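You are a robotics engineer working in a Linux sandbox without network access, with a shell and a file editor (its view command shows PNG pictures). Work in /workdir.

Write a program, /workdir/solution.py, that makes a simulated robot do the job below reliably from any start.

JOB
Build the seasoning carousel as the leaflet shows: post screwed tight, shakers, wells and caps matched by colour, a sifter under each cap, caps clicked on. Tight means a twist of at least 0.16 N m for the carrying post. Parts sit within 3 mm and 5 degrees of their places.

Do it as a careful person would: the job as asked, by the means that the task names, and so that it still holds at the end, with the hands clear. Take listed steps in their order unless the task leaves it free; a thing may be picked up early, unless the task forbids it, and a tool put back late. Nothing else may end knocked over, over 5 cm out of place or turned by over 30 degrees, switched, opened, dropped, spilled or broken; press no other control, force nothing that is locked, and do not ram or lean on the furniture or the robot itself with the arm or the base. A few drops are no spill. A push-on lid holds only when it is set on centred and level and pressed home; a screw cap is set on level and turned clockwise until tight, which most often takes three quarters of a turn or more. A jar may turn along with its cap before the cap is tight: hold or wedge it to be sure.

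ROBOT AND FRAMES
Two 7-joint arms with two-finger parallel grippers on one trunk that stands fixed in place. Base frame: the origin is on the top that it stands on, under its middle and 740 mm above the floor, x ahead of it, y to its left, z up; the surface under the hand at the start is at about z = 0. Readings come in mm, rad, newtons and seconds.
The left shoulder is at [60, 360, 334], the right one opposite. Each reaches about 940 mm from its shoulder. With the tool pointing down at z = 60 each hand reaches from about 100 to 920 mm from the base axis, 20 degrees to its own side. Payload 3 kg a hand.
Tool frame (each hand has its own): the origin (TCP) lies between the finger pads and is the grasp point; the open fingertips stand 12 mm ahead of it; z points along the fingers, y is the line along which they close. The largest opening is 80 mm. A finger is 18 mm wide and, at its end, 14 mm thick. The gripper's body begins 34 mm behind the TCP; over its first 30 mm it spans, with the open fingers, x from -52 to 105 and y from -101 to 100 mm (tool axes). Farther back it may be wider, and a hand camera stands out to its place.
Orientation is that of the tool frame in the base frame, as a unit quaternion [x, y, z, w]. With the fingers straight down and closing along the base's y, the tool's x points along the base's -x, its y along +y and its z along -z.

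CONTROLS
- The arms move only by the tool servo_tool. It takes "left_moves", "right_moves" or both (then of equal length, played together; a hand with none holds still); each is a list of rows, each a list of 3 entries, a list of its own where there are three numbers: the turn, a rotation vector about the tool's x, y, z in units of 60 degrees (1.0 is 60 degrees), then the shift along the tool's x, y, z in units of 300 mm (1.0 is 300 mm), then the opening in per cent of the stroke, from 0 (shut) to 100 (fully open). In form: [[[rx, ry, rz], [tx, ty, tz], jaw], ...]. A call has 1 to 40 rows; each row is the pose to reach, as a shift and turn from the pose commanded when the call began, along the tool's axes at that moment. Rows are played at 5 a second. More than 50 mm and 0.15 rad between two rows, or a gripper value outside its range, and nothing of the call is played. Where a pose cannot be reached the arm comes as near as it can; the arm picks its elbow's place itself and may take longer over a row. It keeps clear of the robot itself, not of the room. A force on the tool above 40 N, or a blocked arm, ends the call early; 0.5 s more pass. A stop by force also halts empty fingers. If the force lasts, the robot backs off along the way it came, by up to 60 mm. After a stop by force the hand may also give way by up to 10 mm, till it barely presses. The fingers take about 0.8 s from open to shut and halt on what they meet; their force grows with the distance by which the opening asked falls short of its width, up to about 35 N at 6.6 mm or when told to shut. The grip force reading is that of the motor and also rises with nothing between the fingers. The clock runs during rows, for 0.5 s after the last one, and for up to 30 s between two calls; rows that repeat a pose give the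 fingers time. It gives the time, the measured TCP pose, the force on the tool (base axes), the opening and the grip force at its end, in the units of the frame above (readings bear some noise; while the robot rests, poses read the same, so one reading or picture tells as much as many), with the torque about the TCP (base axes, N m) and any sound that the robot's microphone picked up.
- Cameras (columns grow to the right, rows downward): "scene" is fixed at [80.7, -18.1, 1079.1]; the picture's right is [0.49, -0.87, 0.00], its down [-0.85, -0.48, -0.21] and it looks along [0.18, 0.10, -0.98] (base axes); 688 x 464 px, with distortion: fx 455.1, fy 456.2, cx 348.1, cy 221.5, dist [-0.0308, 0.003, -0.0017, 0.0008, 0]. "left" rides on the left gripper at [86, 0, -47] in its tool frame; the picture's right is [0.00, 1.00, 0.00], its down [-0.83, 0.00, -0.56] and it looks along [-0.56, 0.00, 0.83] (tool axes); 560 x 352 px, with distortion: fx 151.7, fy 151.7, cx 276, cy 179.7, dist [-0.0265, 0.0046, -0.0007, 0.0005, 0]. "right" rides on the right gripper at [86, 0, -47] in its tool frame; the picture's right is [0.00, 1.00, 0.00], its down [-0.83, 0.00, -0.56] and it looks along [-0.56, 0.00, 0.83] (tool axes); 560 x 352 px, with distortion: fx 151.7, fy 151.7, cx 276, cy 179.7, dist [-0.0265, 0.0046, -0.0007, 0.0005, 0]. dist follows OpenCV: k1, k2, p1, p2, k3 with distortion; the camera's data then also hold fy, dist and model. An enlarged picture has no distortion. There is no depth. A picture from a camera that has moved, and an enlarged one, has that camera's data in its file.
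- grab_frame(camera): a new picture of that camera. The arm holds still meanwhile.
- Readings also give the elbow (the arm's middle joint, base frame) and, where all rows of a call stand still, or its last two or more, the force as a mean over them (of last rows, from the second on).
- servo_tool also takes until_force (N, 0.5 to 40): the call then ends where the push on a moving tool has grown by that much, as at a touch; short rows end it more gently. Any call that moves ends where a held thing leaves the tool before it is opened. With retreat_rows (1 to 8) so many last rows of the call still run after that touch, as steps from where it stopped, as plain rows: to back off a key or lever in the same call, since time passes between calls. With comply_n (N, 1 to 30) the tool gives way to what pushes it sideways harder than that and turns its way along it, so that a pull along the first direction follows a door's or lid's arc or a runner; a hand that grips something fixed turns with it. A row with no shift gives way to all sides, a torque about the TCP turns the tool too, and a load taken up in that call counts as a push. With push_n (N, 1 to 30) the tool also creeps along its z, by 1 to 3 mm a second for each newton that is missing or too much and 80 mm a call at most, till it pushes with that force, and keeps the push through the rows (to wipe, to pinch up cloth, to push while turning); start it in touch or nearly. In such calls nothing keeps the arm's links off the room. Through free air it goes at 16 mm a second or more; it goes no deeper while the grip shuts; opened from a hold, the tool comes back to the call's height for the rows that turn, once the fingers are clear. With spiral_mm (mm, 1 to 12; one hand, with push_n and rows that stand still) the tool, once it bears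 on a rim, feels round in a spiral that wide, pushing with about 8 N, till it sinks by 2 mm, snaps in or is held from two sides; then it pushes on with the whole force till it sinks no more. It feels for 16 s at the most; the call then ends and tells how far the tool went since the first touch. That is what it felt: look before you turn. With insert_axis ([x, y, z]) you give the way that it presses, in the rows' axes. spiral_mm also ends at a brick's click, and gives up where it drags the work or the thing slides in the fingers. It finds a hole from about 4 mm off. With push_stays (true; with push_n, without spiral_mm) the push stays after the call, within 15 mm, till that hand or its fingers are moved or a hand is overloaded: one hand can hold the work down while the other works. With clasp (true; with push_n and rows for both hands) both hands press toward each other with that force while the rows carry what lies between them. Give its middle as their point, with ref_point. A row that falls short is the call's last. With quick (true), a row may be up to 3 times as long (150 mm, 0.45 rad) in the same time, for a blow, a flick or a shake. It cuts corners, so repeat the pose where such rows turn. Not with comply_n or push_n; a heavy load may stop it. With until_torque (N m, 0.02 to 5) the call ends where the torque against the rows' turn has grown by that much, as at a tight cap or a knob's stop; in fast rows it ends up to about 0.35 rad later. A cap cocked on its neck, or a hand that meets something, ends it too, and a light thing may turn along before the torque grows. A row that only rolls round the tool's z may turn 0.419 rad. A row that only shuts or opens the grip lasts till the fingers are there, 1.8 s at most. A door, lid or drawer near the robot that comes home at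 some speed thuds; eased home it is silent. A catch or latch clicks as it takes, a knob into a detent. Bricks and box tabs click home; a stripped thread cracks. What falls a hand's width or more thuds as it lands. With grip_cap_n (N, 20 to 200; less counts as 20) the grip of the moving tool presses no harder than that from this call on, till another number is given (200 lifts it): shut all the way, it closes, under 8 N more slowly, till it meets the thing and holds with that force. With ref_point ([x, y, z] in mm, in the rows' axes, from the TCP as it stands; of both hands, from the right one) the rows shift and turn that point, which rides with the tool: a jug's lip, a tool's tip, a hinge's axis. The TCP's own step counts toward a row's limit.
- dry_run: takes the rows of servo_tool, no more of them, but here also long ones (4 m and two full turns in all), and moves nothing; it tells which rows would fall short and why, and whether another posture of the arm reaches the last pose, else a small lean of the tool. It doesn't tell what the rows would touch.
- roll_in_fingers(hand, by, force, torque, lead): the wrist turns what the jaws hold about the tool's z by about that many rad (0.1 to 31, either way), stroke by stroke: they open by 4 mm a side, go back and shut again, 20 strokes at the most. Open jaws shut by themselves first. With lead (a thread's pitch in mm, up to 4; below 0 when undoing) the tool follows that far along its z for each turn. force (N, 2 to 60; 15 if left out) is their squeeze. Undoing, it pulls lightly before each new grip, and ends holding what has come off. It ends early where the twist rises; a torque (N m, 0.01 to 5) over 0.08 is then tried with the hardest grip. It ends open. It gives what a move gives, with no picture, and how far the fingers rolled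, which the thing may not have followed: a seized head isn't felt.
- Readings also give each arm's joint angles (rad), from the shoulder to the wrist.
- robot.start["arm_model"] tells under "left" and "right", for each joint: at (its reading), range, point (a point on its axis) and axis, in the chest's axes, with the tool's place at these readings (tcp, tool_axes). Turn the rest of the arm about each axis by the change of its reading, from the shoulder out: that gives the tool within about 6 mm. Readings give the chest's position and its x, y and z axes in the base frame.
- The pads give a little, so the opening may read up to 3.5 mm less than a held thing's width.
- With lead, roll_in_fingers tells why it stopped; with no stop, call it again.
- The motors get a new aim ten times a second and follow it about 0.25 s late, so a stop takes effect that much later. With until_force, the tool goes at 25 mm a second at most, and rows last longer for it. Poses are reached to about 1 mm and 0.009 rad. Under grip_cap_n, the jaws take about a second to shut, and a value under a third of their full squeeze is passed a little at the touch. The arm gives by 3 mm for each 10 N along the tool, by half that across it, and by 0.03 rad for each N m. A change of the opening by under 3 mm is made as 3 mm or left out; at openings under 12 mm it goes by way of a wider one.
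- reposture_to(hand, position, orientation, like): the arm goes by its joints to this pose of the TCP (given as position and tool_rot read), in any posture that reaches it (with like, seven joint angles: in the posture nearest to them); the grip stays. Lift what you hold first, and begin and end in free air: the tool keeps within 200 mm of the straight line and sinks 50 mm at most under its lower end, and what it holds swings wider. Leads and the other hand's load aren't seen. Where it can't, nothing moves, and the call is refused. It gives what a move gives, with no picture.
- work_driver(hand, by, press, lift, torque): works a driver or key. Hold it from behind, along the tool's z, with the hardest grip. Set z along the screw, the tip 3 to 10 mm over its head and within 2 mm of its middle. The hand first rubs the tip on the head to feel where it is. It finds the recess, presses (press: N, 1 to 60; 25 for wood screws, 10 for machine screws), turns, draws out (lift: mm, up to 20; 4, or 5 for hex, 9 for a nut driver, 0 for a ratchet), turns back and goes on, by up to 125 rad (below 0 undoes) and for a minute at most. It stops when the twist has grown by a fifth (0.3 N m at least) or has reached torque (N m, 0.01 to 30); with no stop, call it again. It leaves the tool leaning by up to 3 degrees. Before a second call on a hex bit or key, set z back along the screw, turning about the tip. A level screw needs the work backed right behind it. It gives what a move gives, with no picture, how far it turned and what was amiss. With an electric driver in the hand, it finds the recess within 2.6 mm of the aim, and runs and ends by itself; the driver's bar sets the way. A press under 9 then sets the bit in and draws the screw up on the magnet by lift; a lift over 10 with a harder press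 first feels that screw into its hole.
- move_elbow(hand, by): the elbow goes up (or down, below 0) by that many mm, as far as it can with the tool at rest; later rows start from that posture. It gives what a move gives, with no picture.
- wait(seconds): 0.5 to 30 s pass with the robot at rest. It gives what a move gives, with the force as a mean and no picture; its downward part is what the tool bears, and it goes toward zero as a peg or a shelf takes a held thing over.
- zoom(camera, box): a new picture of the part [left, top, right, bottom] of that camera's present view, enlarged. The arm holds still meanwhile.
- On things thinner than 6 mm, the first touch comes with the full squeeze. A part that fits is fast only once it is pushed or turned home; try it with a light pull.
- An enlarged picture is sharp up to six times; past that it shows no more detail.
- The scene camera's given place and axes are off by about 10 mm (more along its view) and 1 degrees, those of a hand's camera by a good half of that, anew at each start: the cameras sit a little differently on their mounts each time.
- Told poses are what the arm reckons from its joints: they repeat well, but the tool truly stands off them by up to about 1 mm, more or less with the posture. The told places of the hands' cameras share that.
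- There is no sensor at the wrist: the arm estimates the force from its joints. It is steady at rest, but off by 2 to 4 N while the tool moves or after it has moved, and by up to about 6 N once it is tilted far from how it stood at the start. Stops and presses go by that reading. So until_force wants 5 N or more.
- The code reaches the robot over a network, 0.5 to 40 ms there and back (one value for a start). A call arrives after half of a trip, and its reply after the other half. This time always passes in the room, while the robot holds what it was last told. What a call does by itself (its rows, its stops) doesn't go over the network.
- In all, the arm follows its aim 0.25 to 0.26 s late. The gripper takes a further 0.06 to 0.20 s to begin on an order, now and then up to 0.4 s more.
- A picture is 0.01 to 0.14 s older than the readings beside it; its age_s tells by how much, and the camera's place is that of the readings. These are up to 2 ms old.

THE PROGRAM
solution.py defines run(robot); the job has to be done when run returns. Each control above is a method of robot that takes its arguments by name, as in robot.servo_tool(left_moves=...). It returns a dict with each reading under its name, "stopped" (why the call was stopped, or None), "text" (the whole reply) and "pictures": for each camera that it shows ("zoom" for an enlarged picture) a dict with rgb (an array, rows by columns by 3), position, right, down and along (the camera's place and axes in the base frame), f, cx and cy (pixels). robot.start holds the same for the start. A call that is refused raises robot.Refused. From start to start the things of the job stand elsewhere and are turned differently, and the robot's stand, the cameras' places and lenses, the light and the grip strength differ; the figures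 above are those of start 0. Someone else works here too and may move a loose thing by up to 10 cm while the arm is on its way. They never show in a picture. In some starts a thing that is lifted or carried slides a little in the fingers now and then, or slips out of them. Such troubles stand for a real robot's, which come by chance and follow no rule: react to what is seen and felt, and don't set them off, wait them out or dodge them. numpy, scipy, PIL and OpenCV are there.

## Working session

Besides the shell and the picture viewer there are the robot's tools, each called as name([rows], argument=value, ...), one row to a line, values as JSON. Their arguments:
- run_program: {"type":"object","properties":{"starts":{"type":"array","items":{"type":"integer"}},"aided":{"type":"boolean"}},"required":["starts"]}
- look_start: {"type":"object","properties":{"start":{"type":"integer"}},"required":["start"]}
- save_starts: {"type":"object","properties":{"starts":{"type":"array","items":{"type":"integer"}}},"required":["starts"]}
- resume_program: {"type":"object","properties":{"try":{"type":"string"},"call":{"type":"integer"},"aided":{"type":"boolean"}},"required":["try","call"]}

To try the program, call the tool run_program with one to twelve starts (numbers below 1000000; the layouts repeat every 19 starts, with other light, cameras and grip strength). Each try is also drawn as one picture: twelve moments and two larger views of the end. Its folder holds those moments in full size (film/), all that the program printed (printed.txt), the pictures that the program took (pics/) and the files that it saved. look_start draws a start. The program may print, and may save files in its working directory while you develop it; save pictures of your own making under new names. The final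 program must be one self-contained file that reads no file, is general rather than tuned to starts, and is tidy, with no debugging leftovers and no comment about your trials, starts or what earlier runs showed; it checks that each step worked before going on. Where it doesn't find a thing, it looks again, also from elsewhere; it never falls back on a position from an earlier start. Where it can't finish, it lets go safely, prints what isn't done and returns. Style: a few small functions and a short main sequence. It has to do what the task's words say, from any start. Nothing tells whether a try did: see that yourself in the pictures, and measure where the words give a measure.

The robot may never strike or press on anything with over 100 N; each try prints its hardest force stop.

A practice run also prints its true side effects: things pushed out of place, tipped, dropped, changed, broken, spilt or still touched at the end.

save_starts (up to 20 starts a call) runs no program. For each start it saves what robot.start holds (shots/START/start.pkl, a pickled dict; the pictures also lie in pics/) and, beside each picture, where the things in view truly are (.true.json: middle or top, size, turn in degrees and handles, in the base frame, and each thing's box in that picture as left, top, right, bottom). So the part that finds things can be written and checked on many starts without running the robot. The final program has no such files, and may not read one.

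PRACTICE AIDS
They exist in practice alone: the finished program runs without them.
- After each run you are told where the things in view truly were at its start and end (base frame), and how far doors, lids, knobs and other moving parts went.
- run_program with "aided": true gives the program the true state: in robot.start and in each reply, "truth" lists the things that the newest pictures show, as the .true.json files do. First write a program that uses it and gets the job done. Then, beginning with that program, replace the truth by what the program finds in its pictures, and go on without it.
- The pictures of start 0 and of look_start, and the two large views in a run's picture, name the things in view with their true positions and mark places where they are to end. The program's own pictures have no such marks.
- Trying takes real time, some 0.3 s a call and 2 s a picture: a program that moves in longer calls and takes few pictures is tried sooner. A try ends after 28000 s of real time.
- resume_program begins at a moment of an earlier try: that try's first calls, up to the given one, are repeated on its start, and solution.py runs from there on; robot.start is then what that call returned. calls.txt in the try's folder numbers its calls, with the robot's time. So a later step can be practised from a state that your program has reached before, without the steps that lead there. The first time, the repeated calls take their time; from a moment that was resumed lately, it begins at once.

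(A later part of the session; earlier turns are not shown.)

```bash
cd /workdir && cat src/g_close.py src/h_plan.py
```

```text
# ---------------------------------------------------------------- looking closely

SLIDE_DOUBT = np.array([0.03, 0.04, 0.01, 0.01])
SLIDE_PROOF = 0.12


def locate(view, part, reach=12.0, rise=0.5):
    """Puts a part's base where the picture shows it, near where it was thought to be."""
    outline = part.kind.close_outline
    bases = around(part.base, reach, 1.5)
    bases = around(bases[outline_score(view, outline, bases, slack=1.2).argmax()], 2, 0.5)
    base = bases[outline_score(view, outline, bases, slack=0.4).argmax()]
    base, share = fit_outlines(lambda place: [(view, outline, place, UP)], base, [3, 3, rise], (1.2, 0.8, 0.6))
    if share < 0.5 * part.kind.least_score:
        raise Lost(f"the {part} is not where it was")
    part.base = np.append(base[:2], part.base[2])
    return base


def look_at(rig, hand, part):
    view = photograph(rig, hand, drum(part.base, part.kind.radius + 20, part.kind.height))
    return locate(view, part)


def mark_edges(view, hold, point, axes):
    """The hold with those edges of its part that the picture shows, just where it shows them."""
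    base, upright = point + axes @ hold.base, tool_axes(0, hold.lean) @ axes.T
    points, directions, shown = outline_points(hold.part.kind.close_outline, base[None], upright[2], view.eye, 2.5)
    points, directions = points[shown], directions[shown]
    pixels, normals = edge_lines(view, points, directions)
    edges, _ = edge_pixels(view, pixels, normals, 1.6 * view.scale(point))
    points = points + (edges - pixels) / view.scale(points)[:, None] @ view.axes[:2]
    clear = edge_match(view, points, directions, view.blur(point, 0.5)) > 0.5
    if clear.mean() < 0.25:
        raise Lost(f"the {hold.part} is not seen between the fingers")
    return replace(hold, marks=((points[clear] - base) @ upright.T, directions[clear] @ upright.T))


def fit_hold(view, hold, point, axes):
    """How a part lies now in the fingers of a tool at a pose, and how well its marked edges fit there."""
    def slid(slides):
        upright = tool_axes(0, hold.lean + slides[:, 3])
        return hold.base + (pivot + slides[:, :3]) @ tool_axes(0, hold.lean) - pivot @ upright, upright

    def best(slides, slack):
        bases, upright = slid(slides)
        points, directions = (mark @ upright @ axes.T for mark in hold.marks)
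        match = edge_match(view, point + bases[:, None] @ axes.T + points, directions, view.blur(point, slack)).mean(1)
        k = (match - norm(slides * SLIDE_DOUBT)).argmax()
        return slides[k], match[k]

    pivot = (hold.part.kind.tips + 8) * UP
    fine = grid(np.arange(-1.5, 1.6, 0.5), [-0.5, 0, 0.5], np.arange(-1.5, 1.6, 0.5), np.arange(-3, 3.1))
    rough, _ = best(grid(np.arange(-6, 6.1, 1.5), [0], np.arange(-15, 9.1, 1.5), np.arange(-15, 15.1, 3)), 1.0)
    slide, match = best(rough + fine, 0.5)
    staying = best(fine / 2, 0.5)[1]
    if match < staying + SLIDE_PROOF:
        return hold, staying
    return replace(hold, base=slid(slide[None])[0][0], lean=hold.lean + slide[3]), match


def hold_picture(rig, hand):
    """A picture of the held part, with its hold and the tool's pose."""
    hold, point, axes = rig.hold[hand], rig.point(hand), rig.axes(hand)
    corners = (hold.balls()[:, None, :3] + 20 * np.r_[np.eye(3), -np.eye(3)]).reshape(-1, 3)
    return photograph(rig, hand, point + corners @ axes.T), hold, point, axes


def look_at_hold(rig, hand):
    """Measures whether the part has slid in the fingers since it was taken."""
    hold, match = fit_hold(*hold_picture(rig, hand))
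    if match < 0.2:
        raise Trouble(f"the {hold.part} lies askew in the fingers")
    rig.hold[hand] = hold


def well_places(views, table):
    """The bases of a turntable's five wells, and how well the views show them."""
    rings = table.base + WELL_CIRCLE * heading(np.radians(np.arange(360)))
    score = joint_score(views, WELL.outline, rings, 1.0).reshape(5, 72).mean(0)
    return rings[score.argmax()::72], score.max()


def find_wells(rig):
    """Finds the wells of the mounted turntable and their colours."""
    table = rig.room.find(TURNTABLE, mounted=True)[0]
    hand = "left" if table.base[1] < 0 else "right"
    look_from(rig, hand, table.base, 300, [22, 10, 34])
    view = photograph(rig, hand, drum(table.base, TURNTABLE.radius + 20, TURNTABLE.height))
    locate(view, table)
    bases, score = well_places([view], table)
    if score < 0.3:
        raise Trouble("the wells were not found")
    colours = deal_colours([paint_of([view], WELL, base) for base in bases])
    rig.room.parts += [Part(WELL, base, colour, True) for base, colour in zip(bases, colours)]


def carry_along(room, moved, was):
    """A mounted part was seen to have moved: the turntable has turned, or the foot has slid."""
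    centre = room.find(FOOT, mounted=True)[0].base
    spin = np.eye(3)
    if moved.colour:
        spin = turn(2, np.angle(complex(*(moved.base - centre)[:2]) / complex(*(was - centre)[:2])))
    shift = moved.base - centre - spin @ (was - centre)
    for part in room.mounted():
        if part is not moved:
            part.base = centre + shift + spin @ (part.base - centre)


def look_at_seat(rig, hand, under):
    """Measures the place of the mounted part that the next one goes on."""
    was = under.base
    look_at(rig, hand, under)
    carry_along(rig.room, under, was)


# ---------------------------------------------------------------- planning a move

BACK_OFF = 75.0
SPARE_GAP = 10.0
ELBOW_ROOM = 330.0
LEEWAY, TIGHT = 7.0, 30.0  # how far the arm may use up its margins as a last resort, and what that costs
ALL_YAWS = np.arange(0, 360, 7.5)
BETWEEN_ARMS = np.array([330.0, 0.0, 0.0])
# For each lean of the fingers: its cost, the least height of the fingertips, and how far the part is ahead of the tool.
Lean = namedtuple("Lean", "cost tips ahead")
LEANS = {0: Lean(0.0, 1.5, 0), -15: Lean(0.2, 1.5, 0), 15: Lean(0.2, 1.5, 0), 30: Lean(0.3, 1.5, 0),
         -30: Lean(0.7, 1.5, 0), 45: Lean(0.7, 1.5, 2), 52: Lean(1.2, 1.5, 4), 57: Lean(2.2, 6.7, 10)}
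Move = namedtuple("Move", "cost hand hold pick place")


def tip_depth(lean):
    """How far the lowest corner of leaning fingers lies under the tool's point."""
    return 12 * np.cos(np.radians(lean)) + 9 * abs(np.sin(np.radians(lean)))


def planned_hold(part, lean, seat=True):
    """For a move on the table the fingers take a low part as far down as they can."""
    tips = part.kind.tips if seat or part.kind.height > 25 else LEANS[lean].tips
    return Hold(part, np.array([LEANS[lean].ahead, 0, -tips - tip_depth(lean)]) @ tool_axes(0, lean), lean)


def hold_cost(hold):
    """Leaning fingers have only their corners on a low part."""
    covered = hold.part.kind.height + hold.base @ hold.axis() + 15
    return LEANS[hold.lean].cost + 3 * (hold.lean > 30 and covered < 10)


def stops(hold, base, axes):
    """The tool's points with the part at a base: there, straight over it, and backed off for a look."""
    grip = base - axes @ hold.base
    over = grip + hold.part.kind.lift * UP
    return grip, over, over - BACK_OFF * axes[..., 2]


def glide_gaps(rig, hand, hold, q, load=NO_LOAD, keep=14.0):
    """The least gaps along runs of postures (n by steps by 7), with the fingers open round the part."""
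    gaps = rig.gaps(hand, q.reshape(-1, 7), hold.part.kind.width + SPARE_GAP, load, (hold.part,), keep, PARKED)
    return np.reshape(gaps, (2, *q.shape[:2])).min(2)


def glide_in(hand, q, hold, base, axes):
    """The postures passed from q by way of the stop over a base down to it."""
    grip, over, _ = stops(hold, base, axes)
    above = follow(hand, q, over, axes, 4)
    return np.concatenate([q[:, None], above, follow(hand, above[:, -1], grip, axes, 3)], 1)


def hidden(rig, hand, kind, base, points, axes):
    """At which poses of the tool a taller part stands between the camera and a part at a base."""
    top, share = base + kind.height * UP, np.linspace(0, 0.7, 8)
    eyes = (points + axes @ rig.lens[hand].at)[:, None]
    taller = [solid for part in rig.room.parts for solid in part.solids() if solid[-1] > top[2] + 20]
    return cylinder_gap(eyes + share[:, None] * (top - eyes), share * kind.radius, taller) < 0


def reaches(rig, hand, hold, base, yaws=ALL_YAWS, most=250):
    """Postures at the look stop from which the hand can glide in to the base, and what each costs."""
    axes = tool_axes(yaws, hold.lean)
    grip, over, back = stops(hold, base, axes)
    q, index = postures(hand, grip, axes, max(24, 96 // len(yaws)))
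    if len(q):
        arm, parts = glide_gaps(rig, hand, hold, q[:, None])
        good = rig.random.permutation(np.flatnonzero((arm > -LEEWAY) & (parts > 2)))
        good = good[np.argsort(arm[good] < 1, kind="stable")[:most]]
        q, index = q[good], index[good]
    if not len(q):
        return q, np.zeros(0)
    for stop in (over, back):
        q = follow(hand, q, stop[index], axes[index], 3)[:, -1]
    run = glide_in(hand, q, hold, base, axes[index])
    swing = np.abs(np.diff(run, axis=1)).max((1, 2))
    arm, parts = glide_gaps(rig, hand, hold, run)
    loaded = glide_gaps(rig, hand, hold, run[:, :4], hold.balls())[1]
    end_arm, end_parts = rig.gaps(hand, q, FULL_GAP, hold.balls(), (hold.part,), other=PARKED)
    arm = np.minimum(arm, end_arm)
    good = (arm > -LEEWAY) & (parts > 2) & (loaded > 4) & (end_parts > 8) & (swing < 0.22)
    good &= norm(tool_pose(hand, q)[0] - back[index]) < 2
    cost = 0.06 * (25 - arm).clip(0) + (arm < 1) * (TIGHT - arm) + 0.2 * (12 - parts).clip(0) + 3 * swing
    cost += sum(1.5 * hidden(rig, hand, hold.part.kind, base, stop, axes)[index] for stop in (grip, back))
    cost += sum(2 * (joint_distance(q, failed) < 1) for failed in rig.shunned[hand])
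    return q[good], cost[good]


def pair_up(rig, hand, hold, picks, places):
    """The cheapest pick and place with a way to the one and on to the other; None if there is none."""
    (pick_q, pick_cost), (place_q, place_cost) = picks, places
    cost = (pick_cost + 0.1 * joint_distance(rig.joints(hand), pick_q))[:, None] + place_cost
    cost += 0.5 * joint_distance(pick_q[:, None], place_q)
    for _ in range(4 if cost.size else 0):
        i, j = np.unravel_index(cost.argmin(), cost.shape)
        from_pick, from_place = joint_distance(pick_q[i], pick_q), joint_distance(place_q[j], place_q)
        if not plan_way(rig, hand, rig.joints(hand), pick_q[i], NO_LOAD, PARKED):
            cost[from_pick < 2] += 10
        elif plan_way(rig, hand, pick_q[i], place_q[j], hold.balls(), PARKED):
            return Move(cost[i, j], hand, hold, pick_q[i], place_q[j])
        else:
            cost[np.ix_(from_pick < 1, from_place < 1)] += 10
    return None


def grips(part, goal):
    """The (likely cost, hand, hold) to take a part to a goal with, the cheapest first."""
    def guess(hand, hold):
        away = [norm((base - ARM_FOOT * MIRROR[hand])[:2]) for base in (part.base, goal)]
        return hold_cost(hold) + sum(max(abs(d - 480) - 200, 0) for d in away) / 150

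    seat = goal[2] > 0
    most_lean = min(part.kind.most_lean, 52 if seat else 90)
    options = [planned_hold(part, lean, seat) for lean in LEANS if -30 < lean and abs(lean) <= most_lean]
    return sorted([(guess(hand, hold), hand, hold) for hand in HANDS for hold in options], key=lambda grip: grip[0])


def plan_move(rig, part, goal):
    """A hand, a hold and postures that take a part to a goal in one go; None if there are none."""
    best = None
    for guess, hand, hold in grips(part, goal):
        if best and best.cost < guess + 1.2:
            break
        picks = reaches(rig, hand, hold, part.base)
        move = len(picks[0]) and pair_up(rig, hand, hold, picks, reaches(rig, hand, hold, goal))
        if move and (not best or move.cost + hold_cost(hold) < best.cost):
            best = move._replace(cost=move.cost + hold_cost(hold))
    return best


def take_costs(rig, takes, among):
    """For one (hand, hold, yaws) after the other, what it costs to get at the hold's part among other parts."""
    for hand, hold, yaws in takes:
        with rig.room.supposing(among):
            cost = reaches(rig, hand, hold, hold.part.base, yaws)[1]
        yield cost.min(initial=np.inf) + hold_cost(hold)


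def can_take(rig, takes, among, most):
    return any(cost < most for cost in take_costs(rig, takes, among))


def upright_takes(part):
    return [(hand, hold, ALL_YAWS) for _, hand, hold in grips(part, part.base)]


def hemmed_in(rig, part):
    """Whether a part stands in the carousel's place, or will be much harder to get at beside it."""
    carousel, takes = Part(CAROUSEL, rig.room.find(FOOT, mounted=True)[0].base), upright_takes(part)
    gap = norm((part.base - carousel.base)[:2]) - CAROUSEL.radius - part.kind.radius
    if gap < 12 or gap > 150 or can_take(rig, takes, [carousel], 2.5):
        return gap < 12
    return not can_take(rig, takes, [carousel], min(take_costs(rig, takes, [])) + 1)


def blockers(rig, part, takes):
    """The loose parts that have to go before a hand can get at a part."""
    if can_take(rig, takes, rig.room.parts, TIGHT):
        return []
    near = [other for other in rig.room.loose() if other is not part and norm(other.base - part.base) < ELBOW_ROOM]
    staying = [other for other in rig.room.parts if other not in near]
    most = TIGHT if can_take(rig, takes, staying, TIGHT) else np.inf
    if not can_take(rig, takes, staying, most):
        raise Trouble(f"the {part} is out of reach")
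    for other in sorted(near, key=lambda other: -norm(other.base - part.base)):
        if can_take(rig, takes, staying + [other], most):
            staying.append(other)
    return [other for other in near if other not in staying]


def free_spots(room, part, near, clear_of=()):
    """Bare places on the table for a part, the roomy and near ones first, out of the way to some others."""
    spots = grid(np.arange(180, 540, 20), np.arange(room.right + 100, room.left - 100, 20), [0])
    balls, radii = spots[:, None] + 12 * UP, np.array([part.kind.radius])
    foot = room.find(FOOT, mounted=True)[0]
    gap = np.minimum.reduce([room.part_gap(balls, radii, (part,)), room.fixed_gap(balls, radii) - 30,
                             norm(spots - foot.base) - CAROUSEL.radius - part.kind.radius - 15])
    from_arms = np.min([norm(spots - place) for place, _ in ROBOT_FEET[1:]], 0)
    cost = norm(spots - near) / 200 + (60 - gap).clip(0) / 15 + (300 - from_arms).clip(0) / 40
    cost += sum((ELBOW_ROOM - norm(spots - other.base)).clip(0) / 20 for other in clear_of)
    chosen = []
    for k in np.argsort(cost):
        if gap[k] > 12 and all(norm(spots[k] - other) > 70 for other in chosen + [part.base]):
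            chosen.append(spots[k])
    return chosen[:8]
```

```bash
cd /workdir && cat src/i_hands.py src/j_strays.py
```

```text
# ---------------------------------------------------------------- handling

TOUCH, GUARD = 7.0, 12.0
CAP_SNAP = 2.0


def holds(rig, hand):
    return rig.hold[hand] is not None and -5 < rig.width(hand) - rig.hold[hand].part.kind.width < 2.5


def check_held(rig, hand):
    if rig.hold[hand] and not holds(rig, hand):
        rig.room.shaken = True
        raise Lost(f"the {rig.hold[hand].part} is not held")


def approach(rig, hand, point, axes):
    """A slow glide that is to meet nothing."""
    reply = rig.glide(hand, point, axes, 5.0, until_force=GUARD)
    check_held(rig, hand)
    if reply["stopped"]:
        raise Lost(f"the {hand} hand met something")
    if norm(rig.point(hand) - point) > 4:
        raise Trouble(f"the {hand} hand fell short")


@contextmanager
def close_work(rig, hand, postures):
    """Goes to a look stop; whatever happens then, the hand rises straight up and comes back there."""
    park(rig, OTHER[hand])
    rig.shunned[hand].append(postures[0])
    travel(rig, hand, postures)
    check_held(rig, hand)
    stop, axes = rig.point(hand), rig.axes(hand)
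    try:
        yield
        rig.shunned[hand].pop()
    finally:
        for _ in range(3):
            rise = stop[2] + BACK_OFF * axes[2, 2] - rig.point(hand)[2]
            if rise > 3:
                rig.glide(hand, rig.point(hand) + rise * UP, step=8.0)
        for _ in range(3):
            if norm(stop - rig.point(hand)) > 5:
                rig.glide(hand, stop, axes, 15.0)


def way_in(rig, hand, hold, base):
    """The tool's axes and its stops at and over a base, if the hand can glide there from where it is."""
    axes = tool_axes(rig.yaw(hand), hold.lean)
    run = glide_in(hand, rig.joints(hand)[None], hold, base, axes)
    arm, parts = glide_gaps(rig, hand, hold, run, keep=0.0)
    if arm[0] < -8 or parts[0] < -1:
        raise Trouble(f"no clear way in for the {hold.part}")
    return axes, *stops(hold, base, axes)[:2]


def hover(rig, hand, hold):
    """Brings the open fingers straight over a part; gives the tool's point and axes for the grip."""
    axes, grip, over = way_in(rig, hand, hold, hold.part.base)
    rig.jaw[hand] = hold.part.kind.width + SPARE_GAP
    if norm(over - rig.point(hand)) > 1.5:
        approach(rig, hand, over, axes)
    return grip, axes


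def grasp(rig, hand, hold):
    approach(rig, hand, *hover(rig, hand, hold))
    rig.set_jaw(hand, 0)
    rig.hold[hand] = hold
    try:
        check_held(rig, hand)
        if hold.part.kind in LOOSE_KINDS:
            rig.hold[hand] = mark_edges(*hold_picture(rig, hand))
    except Trouble:
        let_go(rig, hand)
        raise


def pick(rig, move):
    hand, part = move.hand, move.hold.part
    with close_work(rig, hand, [move.pick] * 2):
        look_at(rig, hand, part)
        hover(rig, hand, move.hold)
        look_at(rig, hand, part)
        grasp(rig, hand, move.hold)
        rig.room.parts.remove(part)
    check_held(rig, hand)


def held_base(rig, hand):
    return rig.point(hand) + rig.axes(hand) @ rig.hold[hand].base


def lower(rig, hand, base, beyond=4.0):
    """Takes the held part down to a base, and so far beyond, till it touches."""
    axes, grip, over = way_in(rig, hand, rig.hold[hand], base)
    approach(rig, hand, over, axes)
    rig.glide(hand, grip - beyond * UP, axes, 2.0, until_force=TOUCH)
    check_held(rig, hand)


def feel_in(rig, hand, base):
    """Feels for the seat in a small spiral, and goes on down to a base."""
    rig.glide(hand, rig.point(hand), rest=2, push_n=8, spiral_mm=3, insert_axis=(-rig.axes(hand)[2]).tolist())
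    rest = held_base(rig, hand)[2] - base[2]
    if rest > 1:
        rig.glide(hand, rig.point(hand) - (rest + 4) * UP, step=2.0, until_force=TOUCH)
    check_held(rig, hand)


def is_down(rig, hand, base):
    return held_base(rig, hand)[2] < base[2] + 2.5


def has_arrived(rig, hand, base):
    """Whether the held part is down at a base, as a new picture shows it."""
    look_at_hold(rig, hand)
    return is_down(rig, hand, base)


def let_go(rig, hand):
    """Opens the fingers; the part is taken to stay where it was held."""
    part = rig.hold[hand].part
    part.base = held_base(rig, hand)
    rig.set_jaw(hand, part.kind.width + SPARE_GAP)
    rig.hold[hand] = None
    if part not in rig.room.parts:
        rig.room.parts.append(part)


def slide_on(rig, hand, seat):
    lower(rig, hand, seat)
    if has_arrived(rig, hand, seat):
        return True
    feel_in(rig, hand, seat)
    return has_arrived(rig, hand, seat)


def thread_on(rig, hand, seat):
    """Tries the bearing at places round the spindle till it slips over the shoulder."""
    for offset in [0, *1.1 * heading(np.arange(5) * 0.8 * np.pi)]:
        lower(rig, hand, seat + offset, 0.0)
        if has_arrived(rig, hand, seat):
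            return True
    return False


def screw_on(rig, hand, seat):
    """Screws the post down tight; if it does not get there, it is unscrewed and held again."""
    lower(rig, hand, seat)
    rig.jaw[hand] = POST.width + SPARE_GAP
    for _ in range(3):
        if "torque asked" in rig.call("roll_in_fingers", hand=hand, by=31, force=20, torque=0.3, lead=1.25)["text"]:
            with suppress(Trouble):
                if has_arrived(rig, hand, seat):
                    return True
            break
    rig.call("roll_in_fingers", hand=hand, by=-31, force=40, lead=-1.25)
    rig.set_jaw(hand, 0)
    return False


def click_on(rig, hand, seat):
    """Presses the cap down till it snaps. The arm yields most along the tool, so it aims that way too."""
    snaps, rim = rig.snaps, seat + CAP_SNAP * UP
    lower(rig, hand, rim)
    if not is_down(rig, hand, rim):
        feel_in(rig, hand, rim)
    along = rig.axes(hand)[:, 2]
    press = along * -along[2] - UP
    for _ in range(12):
        if rig.snaps > snaps or not is_down(rig, hand, rim) or rig.read[hand + "_ft_force"][2] > 29:
            break
        rig.glide(hand, rig.point(hand) + 1.5 * press / norm(press), rest=2)
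        check_held(rig, hand)
    return rig.snaps > snaps


FITTINGS = {BEARING: thread_on, POST: screw_on, CAP: click_on}


def seat_of(room, kind, colour):
    """The mounted part that a kind goes on, and the base at which it is let go there."""
    under = room.find(kind.under, colour, mounted=True)[0]
    return under, under.base + (kind.rise + kind.drop) * UP


def mount(rig, move, colour):
    """Picks a part up and puts it in its seat. What is not fastened there is looked at once it is let go."""
    hand, part, kind = move.hand, move.hold.part, move.hold.part.kind
    under = seat_of(rig.room, kind, colour)[0]
    pick(rig, move)
    for _ in range(3):
        with close_work(rig, hand, [move.place] * 2):
            if kind is not TURNTABLE:
                look_at_seat(rig, hand, under)
            look_at_hold(rig, hand)
            if FITTINGS.get(kind, slide_on)(rig, hand, seat_of(rig.room, kind, colour)[1]):
                let_go(rig, hand)
                break
    else:
        raise Trouble(f"the {part} does not go into its seat")
    seat = under.base + kind.rise * UP
    part.base = left = np.append(part.base[:2], seat[2])
    if kind not in (POST, CAP) and norm(look_at(rig, hand, part) - left) > 7:
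        raise Lost(f"the {part} does not sit in its seat")
    part.colour, part.mounted = colour, True
    carry_along(rig.room, part, seat)


def put_down(rig, hand, spot, postures):
    """Sets the held part down at a spot on the table, or wherever it touches on the way down."""
    part = rig.hold[hand].part
    with close_work(rig, hand, postures):
        if rig.hold[hand].marks:
            with suppress(Trouble):
                look_at_hold(rig, hand)
        with suppress(Lost):
            lower(rig, hand, spot, 6.0)
        let_go(rig, hand)
    part.base = part.base * [1, 1, 0]
    look_at(rig, hand, part)


def set_aside(rig, part, near, clear_of=()):
    """Moves a part to a bare place, and before it the parts that are in the way."""
    for other in blockers(rig, part, upright_takes(part)) if len(clear_of) < 2 else []:
        set_aside(rig, other, other.base, (*clear_of, part))
    for spot in free_spots(rig.room, part, near, clear_of):
        move = plan_move(rig, part, spot)
        if move:
            pick(rig, move)
            return put_down(rig, move.hand, spot, [move.place] * 2)
    raise Trouble(f"the {part} cannot be set aside")


def free_hand(rig, hand):
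    """Sets down what a hand still holds, and opens it."""
    if holds(rig, hand):
        hold = rig.hold[hand]
        for spot in free_spots(rig.room, hold.part, rig.point(hand) * [1, 1, 0]):
            q, cost = reaches(rig, hand, hold, spot)
            if len(q):
                put_down(rig, hand, spot, q[np.argsort(cost + joint_distance(rig.joints(hand), q))][:20:4])
                break
        else:
            raise Trouble(f"there is no place to set the {hold.part} down")
    elif rig.hold[hand]:
        rig.hold[hand], rig.room.shaken, rig.room.surveyed = None, True, False
    if rig.jaw[hand] < FULL_GAP:
        rig.set_jaw(hand, FULL_GAP)


def make_room(rig):
    """Moves the parts that the carousel would cover or hem in, the tall ones first."""
    for part in sorted(rig.room.loose(), key=lambda part: -part.kind.height):
        if part.kind is not TURNTABLE and hemmed_in(rig, part):
            set_aside(rig, part, (part.base + BETWEEN_ARMS) / 2)


def next_move(rig, kind, colour):
    """Plans a part's move to its seat; where that is awkward, the part is first brought nearer."""
    seat = seat_of(rig.room, kind, colour)[1]
    if not rig.room.find(kind, colour):
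        raise Lost(f"no {kind.name} was found")
    part = min(rig.room.find(kind, colour), key=lambda part: norm(part.base - seat))
    move = plan_move(rig, part, seat)
    if not move or move.cost > (4.5 if norm(part.base - BETWEEN_ARMS) > 200 else TIGHT):
        set_aside(rig, part, BETWEEN_ARMS)
        move = plan_move(rig, part, seat)
    if not move:
        raise Trouble(f"the {part} cannot be brought to its seat")
    return move


# ---------------------------------------------------------------- parts that have fallen

# A fallen part may lie any way up. Its pose is its middle and its axis, six numbers in all.
TUMBLED = {
    BEARING: Outline([(26, 9, 20, 160), (8.7, 8.5, 20, 160), (26, 3, 20, 70)], []),
    TURNTABLE: TURNTABLE.outline,
    POST: Outline([(13, 108, -45, 180), (16, 104.8, -60, 130), (15.9, 87.7, -130, 88), (12, 14, -80, 80),
                   (12, 0, -180, 70)], [(16, 89, 104), (7, 18, 82), (12, 1, 13)]),
    SHAKER: Outline([(23.2, 17.7, -82, 82), (23.2, 45.8, -82, 82), (21.5, 51.9, -82, 180), (21.5, 3, -180, 82),
                     (20.5, 68, -82, 180)], [(23.2, 18, 45), (21.5, 4, 17), (20.5, 57, 68)]),
    SIFTER: Outline([(20.5, 14.3, -88, 180), (20.5, 8, -180, 88), (16.5, 0.5, -180, 55), (1.75, 15, 20, 160)],
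                    [(20.5, 8, 15)]),
    CAP: Outline([(24.6, 22.6, -88, 180), (24.6, 0.4, -180, 88)], [(24.7, 1, 22)]),
}
STRAY_LIFT = 75.0
SURE_SCORE = {BEARING: 0.6, TURNTABLE: 0.5, POST: 0.38, SHAKER: 0.38, SIFTER: 0.58, CAP: 0.62}


def extent(kind, axis, direction):
    """How far a part reaches from its middle in a direction."""
    along = (axis @ direction)[..., None]
    radius, *ends = np.array(kind.solids).T
    return np.max([(end - kind.height / 2) * along + radius * np.sqrt(np.abs(1 - along ** 2)) for end in ends], (0, -1))


def pose_scores(views, kind, poses, slack):
    """How much of a part's outline the views show at each pose."""
    def score(some):
        bases = some[:, :3] - kind.height / 2 * some[:, 3:]
        points, directions, shown = outline_points(TUMBLED[kind], bases, some[:, 3:], view.eye, 2 + 2 * slack)
        match = edge_match(view, points, directions, blur)
        return 2 * ((match - 0.15) * shown * (match != 0)).mean(1) / (match != 0).mean(1).clip(0.75)

    total, count = np.zeros(len(poses)), np.full(len(poses), 0.3)
    for view in views:
        shown = view.shows(poses[:, :3], 20)
        if shown.any():
            blur = view.blur(poses[shown, :3], slack)
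            total[shown] += in_chunks(score, poses[shown], 500)
            count[shown] += 1
    return total / count


def possible(room, kind, poses):
    """The poses that rest on the table or by another part. Only into an open seat may a part have sunk."""
    def gaps(points):
        return np.array([cylinder_gap(points, size, solids), room.fixed_gap(points, size)])

    solids = [(x, y, radius + (-5 if radius > 50 else 4), -20, top - 2)
              for part in room.parts for x, y, radius, _, top in part.solids() if radius > 10]
    solids += [(*place[:2], radius + 40, -20, 300) for place, radius in ROBOT_FEET]
    size, lowest = np.zeros(1), poses[:, 2] - extent(kind, poses[:, 3:], -UP)
    lower_end = poses[:, :3] - kind.height / 2 * np.sign(poses[:, 5:]) * poses[:, 3:]
    gap, fixed = in_chunks(gaps, lower_end[:, None], 5000)
    resting = (lowest < 3) | (gap < kind.radius + kind.height)
    seated = np.zeros(len(poses), bool)
    for seat in open_seats(room, kind):
        off = lower_end - seat.base
        seated |= (norm(off[:, :2]) < 4) & (off[:, 2] > -2) & (off[:, 2] < 20) & (poses[:, 5] > 0.9)
    return poses[seated | (gap > 0) & (fixed > 8) & (poses[:, 0] > 70) & (lowest > -3) & resting]


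def cover_known(room, views, kind):
    """Hides the upright parts and the walls of the wells, whose edges could pass for a fallen part's."""
    shapes = [drum(part.base, part.kind.radius + 4, part.kind.height + 1) for part in room.parts
              if part.kind in (POST, SHAKER, SIFTER, CAP)]
    seats = [drum(seat.base, kind.radius + 5, kind.height + 10) for seat in open_seats(room, kind)
             if kind in (SIFTER, CAP)]
    wall = grid([22.5, 29], [-6, 6], [7, 21])
    for view in views:
        view.cover()
    for table in room.find(TURNTABLE) + room.find(TURNTABLE, mounted=True):
        shapes += [base + wall @ turn(2, k * np.pi / 8) for base in well_places(views, table)[0] for k in range(16)]
    for view in views:
        view.cover(shapes, seats)


def best_poses(rig, views, kind, poses, slacks):
    """Tries ever nearer poses round the best ones; gives the best for each place, and their scores."""
    def fittest(poses, slack, count):
        poses = possible(rig.room, kind, poses)
        if not len(poses):
            raise Lost(f"no {kind.name} can lie there")
        scores = pose_scores(views, kind, poses, slack)
        order = np.argsort(-scores)[:3000]
        niches = np.round(poses[order] * [0.03, 0.03, 0.03, 0.8, 0.8, 0.8])
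        order = order[np.sort(np.unique(niches, axis=0, return_index=True)[1])[:count]]
        return poses[order], scores[order]

    cover_known(rig.room, views, kind)
    poses, scores = fittest(poses, slacks[0], 60)
    for slack in slacks:
        spread = np.repeat([slack, 2.5 * slack / max(kind.height, 2 * kind.radius)], 3)
        near = poses + spread * rig.random.normal(size=(4000 // len(poses), len(poses), 6))
        flip = rig.random.choice([1, -1], near.shape[:2], p=[0.8, 0.2])
        near[..., 3:] *= (flip / norm(near[..., 3:]))[..., None]
        poses, scores = fittest(np.r_[poses, near.reshape(-1, 6)], slack, int(12 * slack))
    return poses, scores


def search_table(rig, kind, views, count=200000):
    """The likeliest places of a part that stands or lies on the table or on another part."""
    room, random = rig.room, rig.random
    places, floor = random.uniform([40, room.right], [room.front, room.left], (count, 2)), np.zeros(count)
    for x, y, radius, _, top in (solid for part in room.parts for solid in part.solids()):
        floor = np.maximum(floor, top * ((norm(places - [x, y]) < radius + 5) & (random.random(count) < 0.7)))
    tilt = np.radians(random.choice([0, 25, 90, 180], (count, 1), p=[0.1, 0.15, 0.7, 0.05]))
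    axes = np.sin(tilt) * heading(random.uniform(0, 2 * np.pi, count)) + np.cos(tilt) * UP
    poses = np.c_[places, floor + extent(kind, axes, -UP), axes]
    poses, middles = np.vstack([poses, *(np.r_[seat.middle(), UP] for seat in open_seats(room, kind))]), []
    for pose, score in zip(*best_poses(rig, views, kind, poses, (4, 3, 2.5, 2, 1.5))):
        if score > 0.15 and all(norm(pose[:3] - other) > 30 for other in middles):
            middles.append(pose[:3])
    return middles[:3]


def hollowness(views, middle, axis):
    """By how much the middle of one end of a cap is darker than its rim; in between if no view faces that end."""
    centre, end, steps = middle + CAP.height / 2 * axis, Outline([(22.6, 0, *ROUND), (12, 0, *ROUND)], []), []
    for view in views:
        if (view.eye - centre) @ axis > 0.25 * norm(view.eye - centre):
            rings = outline_points(end, centre[None], axis, view.eye, 20)[0]
            rim, inside = np.median(view.sample(view.tones, view.pixels(rings)).mean(-1).reshape(2, -1), 1)
            steps.append(rim - inside)
    return np.mean(steps or [0.12])


def views_round(rig, kind, near):
    """Close views of a point from all round; where there is no room for them, from higher up or by the other hand."""
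    hands, views = sorted(HANDS, key=lambda hand: abs(norm(near - ARM_FOOT * MIRROR[hand]) - 450)), {}
    for hand, (distance, leans) in itertools.product(hands, [(240, [-10, 0]), (300, [-10, 5, 20, 35])]):
        for yaw in sorted(set(range(45, 360, 90)) - set(views)) if len(views) < 3 else []:
            with suppress(Trouble):
                look_from(rig, hand, near, distance, leans, yaw + np.arange(-30, 31, 15))
                views[yaw] = photograph(rig, hand, drum(near - 40 * UP, kind.radius + 60, 80))
    return list(views.values())


def measure_stray(rig, kind, near):
    """The pose of a part near a point, and the views that show it."""
    views = views_round(rig, kind, near)
    for _ in range(2):
        poses = np.c_[rig.random.normal(near, 10, (30000, 3)), Rotation.random(30000, rig.random).apply(UP)]
        poses, scores = best_poses(rig, views, kind, poses, (3, 2.5, 2, 1.5, 1, 0.7, 0.5))
        middle, axis = poses[0, :3], poses[0, 3:]
        if norm(middle - near) < 15:
            break
        near = middle
    if len(views) < 2 or scores[0] < SURE_SCORE[kind]:
        raise Lost(f"no {kind.name} lies there")
    if kind is CAP:
        axis = min((axis, -axis), key=lambda end: hollowness(views, middle, end))
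    return np.r_[middle, axis], views


def across_holds(part, pose):
    """The (hold, yaws) with which the fingers close across a part at a pose."""
    kind, middle, axis = part.kind, pose[:3], pose[3:]
    part = replace(part, kind=replace(kind, lift=STRAY_LIFT))
    waist, lowest = min(kind.tips + 11, kind.height - 4), max(middle[2] - extent(kind, axis, -UP), 0)
    free_yaws = ALL_YAWS[np.sin(np.radians(ALL_YAWS / 2)) * norm(axis[:2]) * max(waist, 14) < 1]
    for side, (lean, (_, tips, ahead)) in itertools.product((0, 180), LEANS.items()):
        yaw = np.degrees(np.arctan2(axis[1], axis[0])) + side
        axes, point = tool_axes(yaw, lean), part.base + waist * axis - ahead * heading(np.radians(yaw))
        point[2] = max(point[2], lowest + 1 + tips + tip_depth(lean))
        if extent(kind, axis, -axes[:, 2]) + (point - middle) @ axes[:, 2] < 32:
            upright = np.degrees(np.arctan2(axis @ axes[:, 0], -axis @ axes[:, 2]))
            yield Hold(part, (part.base - point) @ axes, lean, upright - lean), yaw + free_yaws


def stand_in(part, pose):
    """An upright drum that stands for a fallen part; it is as wide between the fingers as that part is long."""
    kind, top = part.kind, pose[2] + extent(part.kind, pose[3:], UP)
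    solids = [(max(kind.radius, kind.height / 2), 0, top)]
    return Part(replace(kind, solids=solids, width=kind.height, tips=top - 19, lift=STRAY_LIFT), pose[:3] * [1, 1, 0])


def end_holds(part, pose):
    """The (hold, yaws) with which the fingers close on the two ends of a lying part."""
    yaws = np.degrees(np.arctan2(pose[4], pose[3])) + np.array([90, 270])
    fits = abs(pose[5]) < 0.2 and part.kind.height + SPARE_GAP < FULL_GAP
    return [(planned_hold(stand_in(part, pose), lean), yaws) for lean in LEANS if fits]


def turned_holds(hold):
    """The (cost, hold, height of its base) to let a held part go: upright if possible, else on its side."""
    kind, upright = hold.part.kind, hold.lean + hold.tilt
    gripper = np.r_[BALLS[BALL_LINK == 8], finger_balls(kind.width)]
    for tilt in np.copysign([0, kind.settles / 2, kind.settles, 90, 180], upright):
        turned = replace(hold, lean=upright - tilt, tilt=tilt)
        axes = tool_axes(0, turned.lean)
        axis = axes @ hold.axis()
        resting = extent(kind, axis, -UP) - kind.height / 2 * axis[2]
        drop = max(2.5 - ((gripper[:, :3] - hold.base) @ axes[2] - gripper[:, 3]).min() - resting, 0)
        if -60 < turned.lean < 95 and drop < 3 + kind.settles / 3:
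            yield abs(tilt) / 45 + 3 * (abs(tilt) > kind.settles) + drop / 10, turned, resting + drop


def plan_turn(rig, part, pose):
    """A move that takes a fallen part to a bare place and turns it toward upright, and the hold and goal there."""
    spots, options = free_spots(rig.room, part, (pose[:3] * [1, 1, 0] + BETWEEN_ARMS) / 2)[:3], []
    ways = [(hold, yaws, list(turned_holds(hold))) for hold, yaws in across_holds(part, pose)]
    ways += [(hold, yaws, [(6, hold, 0)]) for hold, yaws in end_holds(part, pose)]
    for (hold, yaws, endings), hand in itertools.product(ways, HANDS):
        picks = reaches(rig, hand, hold, hold.part.base, yaws)
        options += [(LEANS[hold.lean].cost + cost + picks[1].min(), hand, hold, picks, turned, height)
                    for cost, turned, height in endings if len(picks[1])]
    for (_, hand, hold, picks, turned, height), spot in itertools.product(sorted(options, key=lambda o: o[0]), spots):
        move = pair_up(rig, hand, hold, picks, reaches(rig, hand, turned, spot + height * UP))
        if move:
            return move, turned, spot + height * UP
    raise Trouble(f"the fallen {part} is out of reach")


def clear_round(rig, part, pose):
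    """Sets aside the parts that keep the hands from a fallen part."""
    takes = [(hand, *way) for way in [*across_holds(part, pose), *end_holds(part, pose)] for hand in HANDS]
    others, fallen = blockers(rig, part, takes), replace(stand_in(part, pose), mounted=True)
    rig.room.parts.append(fallen)
    try:
        for other in others:
            set_aside(rig, other, other.base, [fallen])
    finally:
        rig.room.parts.remove(fallen)


def turn_over(rig, part, pose):
    """Moves a fallen part and turns it toward upright; gives the point at which to look for it then."""
    clear_round(rig, part, pose)
    move, turned, goal = plan_turn(rig, part, pose)
    hand = move.hand
    with close_work(rig, hand, [move.pick] * 2):
        grasp(rig, hand, move.hold)
    rig.hold[hand] = turned
    with close_work(rig, hand, [move.place] * 2):
        lower(rig, hand, goal, 1.5)
        middle = held_base(rig, hand) + turned.part.kind.height / 2 * rig.axes(hand) @ turned.axis()
        let_go(rig, hand)
    free_hand(rig, hand)
    rig.room.parts.remove(turned.part)
    return np.append(middle[:2], min(middle[2], max(part.kind.height / 2, 20)))


def open_seats(room, kind):
    """For each colour whose seat is ready for a part of a kind, that part as it would sit there."""
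    return [Part(kind, under.base + kind.rise * UP, under.colour, True) for under in room.find(kind.under, mounted=True)
            if not room.find(kind, under.colour, mounted=True)]


def see_to(rig, kind, near):
    """Turns a fallen part till it stands on the table, unless it has fallen just into its seat."""
    room = rig.room
    for _ in range(5):
        pose, views = measure_stray(rig, kind, near)
        part = Part(kind, pose[:3] - kind.height / 2 * pose[3:])
        if kind.paint:
            names = [name for name in COLOURS if not room.find(kind, name) + room.find(kind, name, mounted=True)]
            part.colour = deal_colours(paint_of(views, kind, part.base), names)[0]
        seats = [seat for seat in open_seats(room, kind)
                 if kind not in (POST, CAP) and part.colour in ("", seat.colour)]
        for standing in seats + [replace(part, base=part.base * [1, 1, 0])]:
            off = np.abs(part.base - standing.base)
            if pose[5] > (0.995 if standing.mounted else 0.985) and off[2] < 2.5 and norm(off) < 6:
                return room.parts.append(standing)
        near = turn_over(rig, part, pose)
    raise Trouble(f"the {part} does not stand up")


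def recover(rig, kind, places):
    """Looks for a fallen part at one place after the other; tells whether it was found."""
    for near in places:
        with suppress(Lost):
            see_to(rig, kind, near)
            return True
    return False


def take_stock(rig, colour):
    """Surveys the table and searches for what is missing; after a fall, a part at a new place gets a close look."""
    room, known = rig.room, rig.room.loose()
    views = survey(rig)
    if room.shaken and room.find(WELL, mounted=True):
        follow_turntable(views, room)
    for part in room.loose() if room.shaken else []:
        if all(old.kind is not part.kind or norm(old.base - part.base) > 8 for old in known):
            room.parts.remove(part)
            recover(rig, part.kind, [part.middle()])
    for kind in LOOSE_KINDS:
        for _ in range(room.missing(kind)):
            seats = [seat.middle() for seat in open_seats(room, kind) if seat.colour == colour]
            recover(rig, kind, search_table(rig, kind, views) + seats)
```

```bash
cd /workdir && cat src/k_steps.py src/z_main.py src/e_parts.py
```

```text
# ---------------------------------------------------------------- the job

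STEPS = [(BEARING, ""), (TURNTABLE, ""), (POST, "")] + list(itertools.product((SHAKER, SIFTER, CAP), COLOURS))


def persist(attempts, action, *arguments):
    for _ in range(attempts - 1):
        with suppress(Trouble):
            return action(*arguments)
    return action(*arguments)


def get_ready(rig):
    views = find_room(rig)
    for hand in ("right", "left"):
        persist(2, calibrate, rig, hand, rig.room.parts[0])
    find_edges(rig, views)


def fit_part(rig, kind, colour):
    """One try at a step of the leaflet; a part that has gone astray calls for a new look over the table."""
    try:
        for hand in HANDS:
            free_hand(rig, hand)
        if not rig.room.surveyed:
            take_stock(rig, colour)
        if rig.room.find(kind, colour, mounted=True):
            return
        if kind is TURNTABLE:
            make_room(rig)
        if kind is SHAKER and not rig.room.find(WELL, mounted=True):
            find_wells(rig)
        mount(rig, next_move(rig, kind, colour), colour)
    except Lost:
        rig.room.surveyed = False
        raise


def stand_clear(rig):
    for action, hand in itertools.product((free_hand, park), HANDS):
        with suppress(Trouble):
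            persist(3, action, rig, hand)


def run(robot):
    rig, steps = Rig(robot), list(STEPS)
    try:
        persist(3, get_ready, rig)
        while steps:
            persist(10, fit_part, rig, *steps[0])
            del steps[0]
        print("The carousel is built.")
    except Trouble as trouble:
        print(f"Stopped: {trouble}. Not fitted:", ", ".join(f"{colour} {kind.name}".strip() for kind, colour in steps))
    finally:
        stand_clear(rig)


# ---------------------------------------------------------------- the parts

@dataclass(eq=False)
class Kind:
    name: str
    count: int
    solids: list              # (radius, bottom, top)
    outline: Outline
    least_score: float = 0.5  # of its outline, seen from afar
    paint: tuple = None       # (radius, height) of a ring that has its colour
    width: float = None       # where the fingers take it
    tips: float = None        # the fingertips' height on it
    most_lean: float = 90.0   # of the fingers on it (degrees)
    lift: float = None        # how far it goes straight up and down
    under: "Kind" = None      # what it is mounted on
    rise: float = None        # its base over the base of that
    drop: float = 0.0         # how far over its seat it is let go
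    settles: float = 0.0      # the tilt from which it falls back upright (degrees)
    details: tuple = ()       # rims that show only from near

    def __post_init__(self):
        self.radius, _, self.height = np.max(self.solids, 0)
        self.close_outline = Outline(self.outline.rims + list(self.details), self.outline.walls)


FOOT = Kind("foot", 1, [(70, 0, 16), (8, 0, 68)], Outline(
    [(70, 0, *NEAR), (70, 12, 0, 135), (67, 16, *ROUND), (8, 54.5, 0, 135), (3.6, 67.5, *FAR)], [(8, 18, 54)]))
BEARING = Kind("bearing", 1, [(26, 0, 9)], Outline(
    [(26, 9, *ROUND), (8.7, 8, *ROUND), (26, 3, 0, 70), (26, 6, 0, 70)], []),
    width=52, tips=1.5, lift=62, under=FOOT, rise=16, drop=7, settles=50)
TURNTABLE = Kind("turntable", 1, [(98, 0, 20), (17, 0, 30)], Outline(
    [(98, 8, *FAR), (98, 0, *NEAR), (17, 30, *ROUND), (8.5, 30, *ROUND)], []), 0.35,
    width=34, tips=11, most_lean=15, lift=53, under=FOOT, rise=25, settles=10)
WELL = Kind("well", 5, [(27.5, 0, 20)], Outline(
    [(27.5, 8, *NEAR), (27.5, 19.6, *FAR), (24, 19.3, *NEAR), (24, 8, 100, 180)], []), paint=(26, 20))
POST = Kind("post", 1, [(12, 0, 82), (16, 82, 108)], Outline(
    [(13, 108, *ROUND), (16, 104.8, 0, 130), (15.9, 87.7, *NEAR), (12, 14, 0, 80), (12, 0, 0, 70)],
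    [(16, 89, 104), (7, 18, 66), (12, 1, 13)]), 0.28,
    width=32, tips=86, most_lean=0, lift=30, under=TURNTABLE, rise=31)
SHAKER = Kind("shaker", 5, [(23, 0, 56), (20.5, 56, 68)], Outline(
    [(23.2, 17.7, 0, 82), (23.2, 45.8, 0, 82), (21.5, 51.9, *FAR), (17, 55.9, *ROUND), (23, 55.9, *ROUND)],
    [(23.2, 18, 45)]), 0.36, paint=(23.2, 31),
    width=46, tips=35, lift=41, under=WELL, rise=8, settles=10,
    details=((17, 68, *NEAR), (20.5, 68, *FAR), (20.5, 56, *NEAR), (21.5, 3, 0, 82), (23, 0, 0, 82)))
SIFTER = Kind("sifter", 5, [(20.5, 0, 15)], Outline([(20.5, 14.3, *FAR), (20.5, 8, *NEAR)], []),
              width=41, tips=8, lift=20, under=SHAKER, rise=60, settles=76,
              details=((19.6, 15, *NEAR), (20.5, 14.3, 0, 70), (1.75, 15, *ROUND), (16.5, 0.9, 0, 45)))
CAP = Kind("cap", 5, [(25, 0, 23)], Outline([(24.6, 22.3, *FAR), (24.6, 0, *NEAR)], [(24.7, 1, 22)]), paint=(16, 23),
           width=50, tips=7, lift=31, under=SIFTER, rise=-5, settles=36)
CAROUSEL = Kind("carousel", 1, [(98, 0, 45), (92, 45, 111), (16, 111, 164)], Outline([], []))
LOOSE_KINDS = (BEARING, TURNTABLE, POST, SHAKER, SIFTER, CAP)
WELL_CIRCLE = 67.0

# Colours as (log red/green, log yellow/blue).
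COLOURS = {"blue": (-0.2, -0.5), "yellow": (0.15, 0.95), "red": (0.8, 0.45),
           "black": (0.02, 0.05), "green": (-0.33, 0.22)}


@dataclass(eq=False)
class Part:
    """base is the middle of its underside; what is mounted over a well has that well's colour."""
    kind: Kind
    base: np.ndarray
    colour: str = ""
    mounted: bool = False

    def __str__(self):
        return f"{self.colour} {self.kind.name}".strip()

    def middle(self):
        return self.base + self.kind.height / 2 * UP

    def solids(self):
        x, y, z = self.base
        return [(x, y, radius, z + bottom, z + top) for radius, bottom, top in self.kind.solids]


@dataclass
class Hold:
    """A part in the fingers: its base in the tool's frame, the tool's lean, and the part's tilt at that lean."""
    part: Part
    base: np.ndarray
    lean: float
    tilt: float = 0.0
    marks: tuple = None  # points and directions of the part's edges, from its base

    def axis(self):
        return tool_axes(0, self.lean + self.tilt)[2]

    def balls(self):
        rings = []
        for radius, bottom, top in self.part.kind.solids:
            ring = (radius - 9) * heading(np.linspace(0, 2 * np.pi, int(radius / 2.5) + 1)[1:])
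            heights = np.linspace(bottom + 4, top - 4, int((top - bottom) / 24) + 1) if top > 24 else [top / 2]
            rings += [ring + height * UP for height in heights]
        centres = np.concatenate(rings) @ tool_axes(0, self.lean + self.tilt) + self.base
        return np.c_[centres, np.full(len(centres), 10.0)]


def paint_of(views, kind, base):
    """The colour of a part's paint ring, as far as the views show it."""
    radius, height = kind.paint
    outward = heading(np.arange(24) * np.pi / 12)
    points, tones = base + radius * outward + height * UP, []
    for view in views:
        facing = ((view.eye - points) * outward).sum(1) > 0.15 * norm(view.eye - points)
        shown = view.shows(points) & (facing | (kind is not SHAKER))
        tones.append(view.sample(view.tones, view.pixels(points)[None])[0, shown])
    tones = np.concatenate(tones)
    red, green, blue = np.median(tones[np.isfinite(tones[:, 0])], 0) if np.isfinite(tones).any() else np.zeros(3)
    return np.array([red - green, (red + green) / 2 - blue])


def deal_colours(paints, names=tuple(COLOURS)):
    """Gives each paint another of the colours, so that they fit best."""
    misfit = norm(np.reshape(paints, (-1, 1, 2)) - np.reshape([COLOURS[name] for name in names], (-1, 2))) ** 2
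    return [names[k] for k in linear_sum_assignment(misfit)[1]]
```

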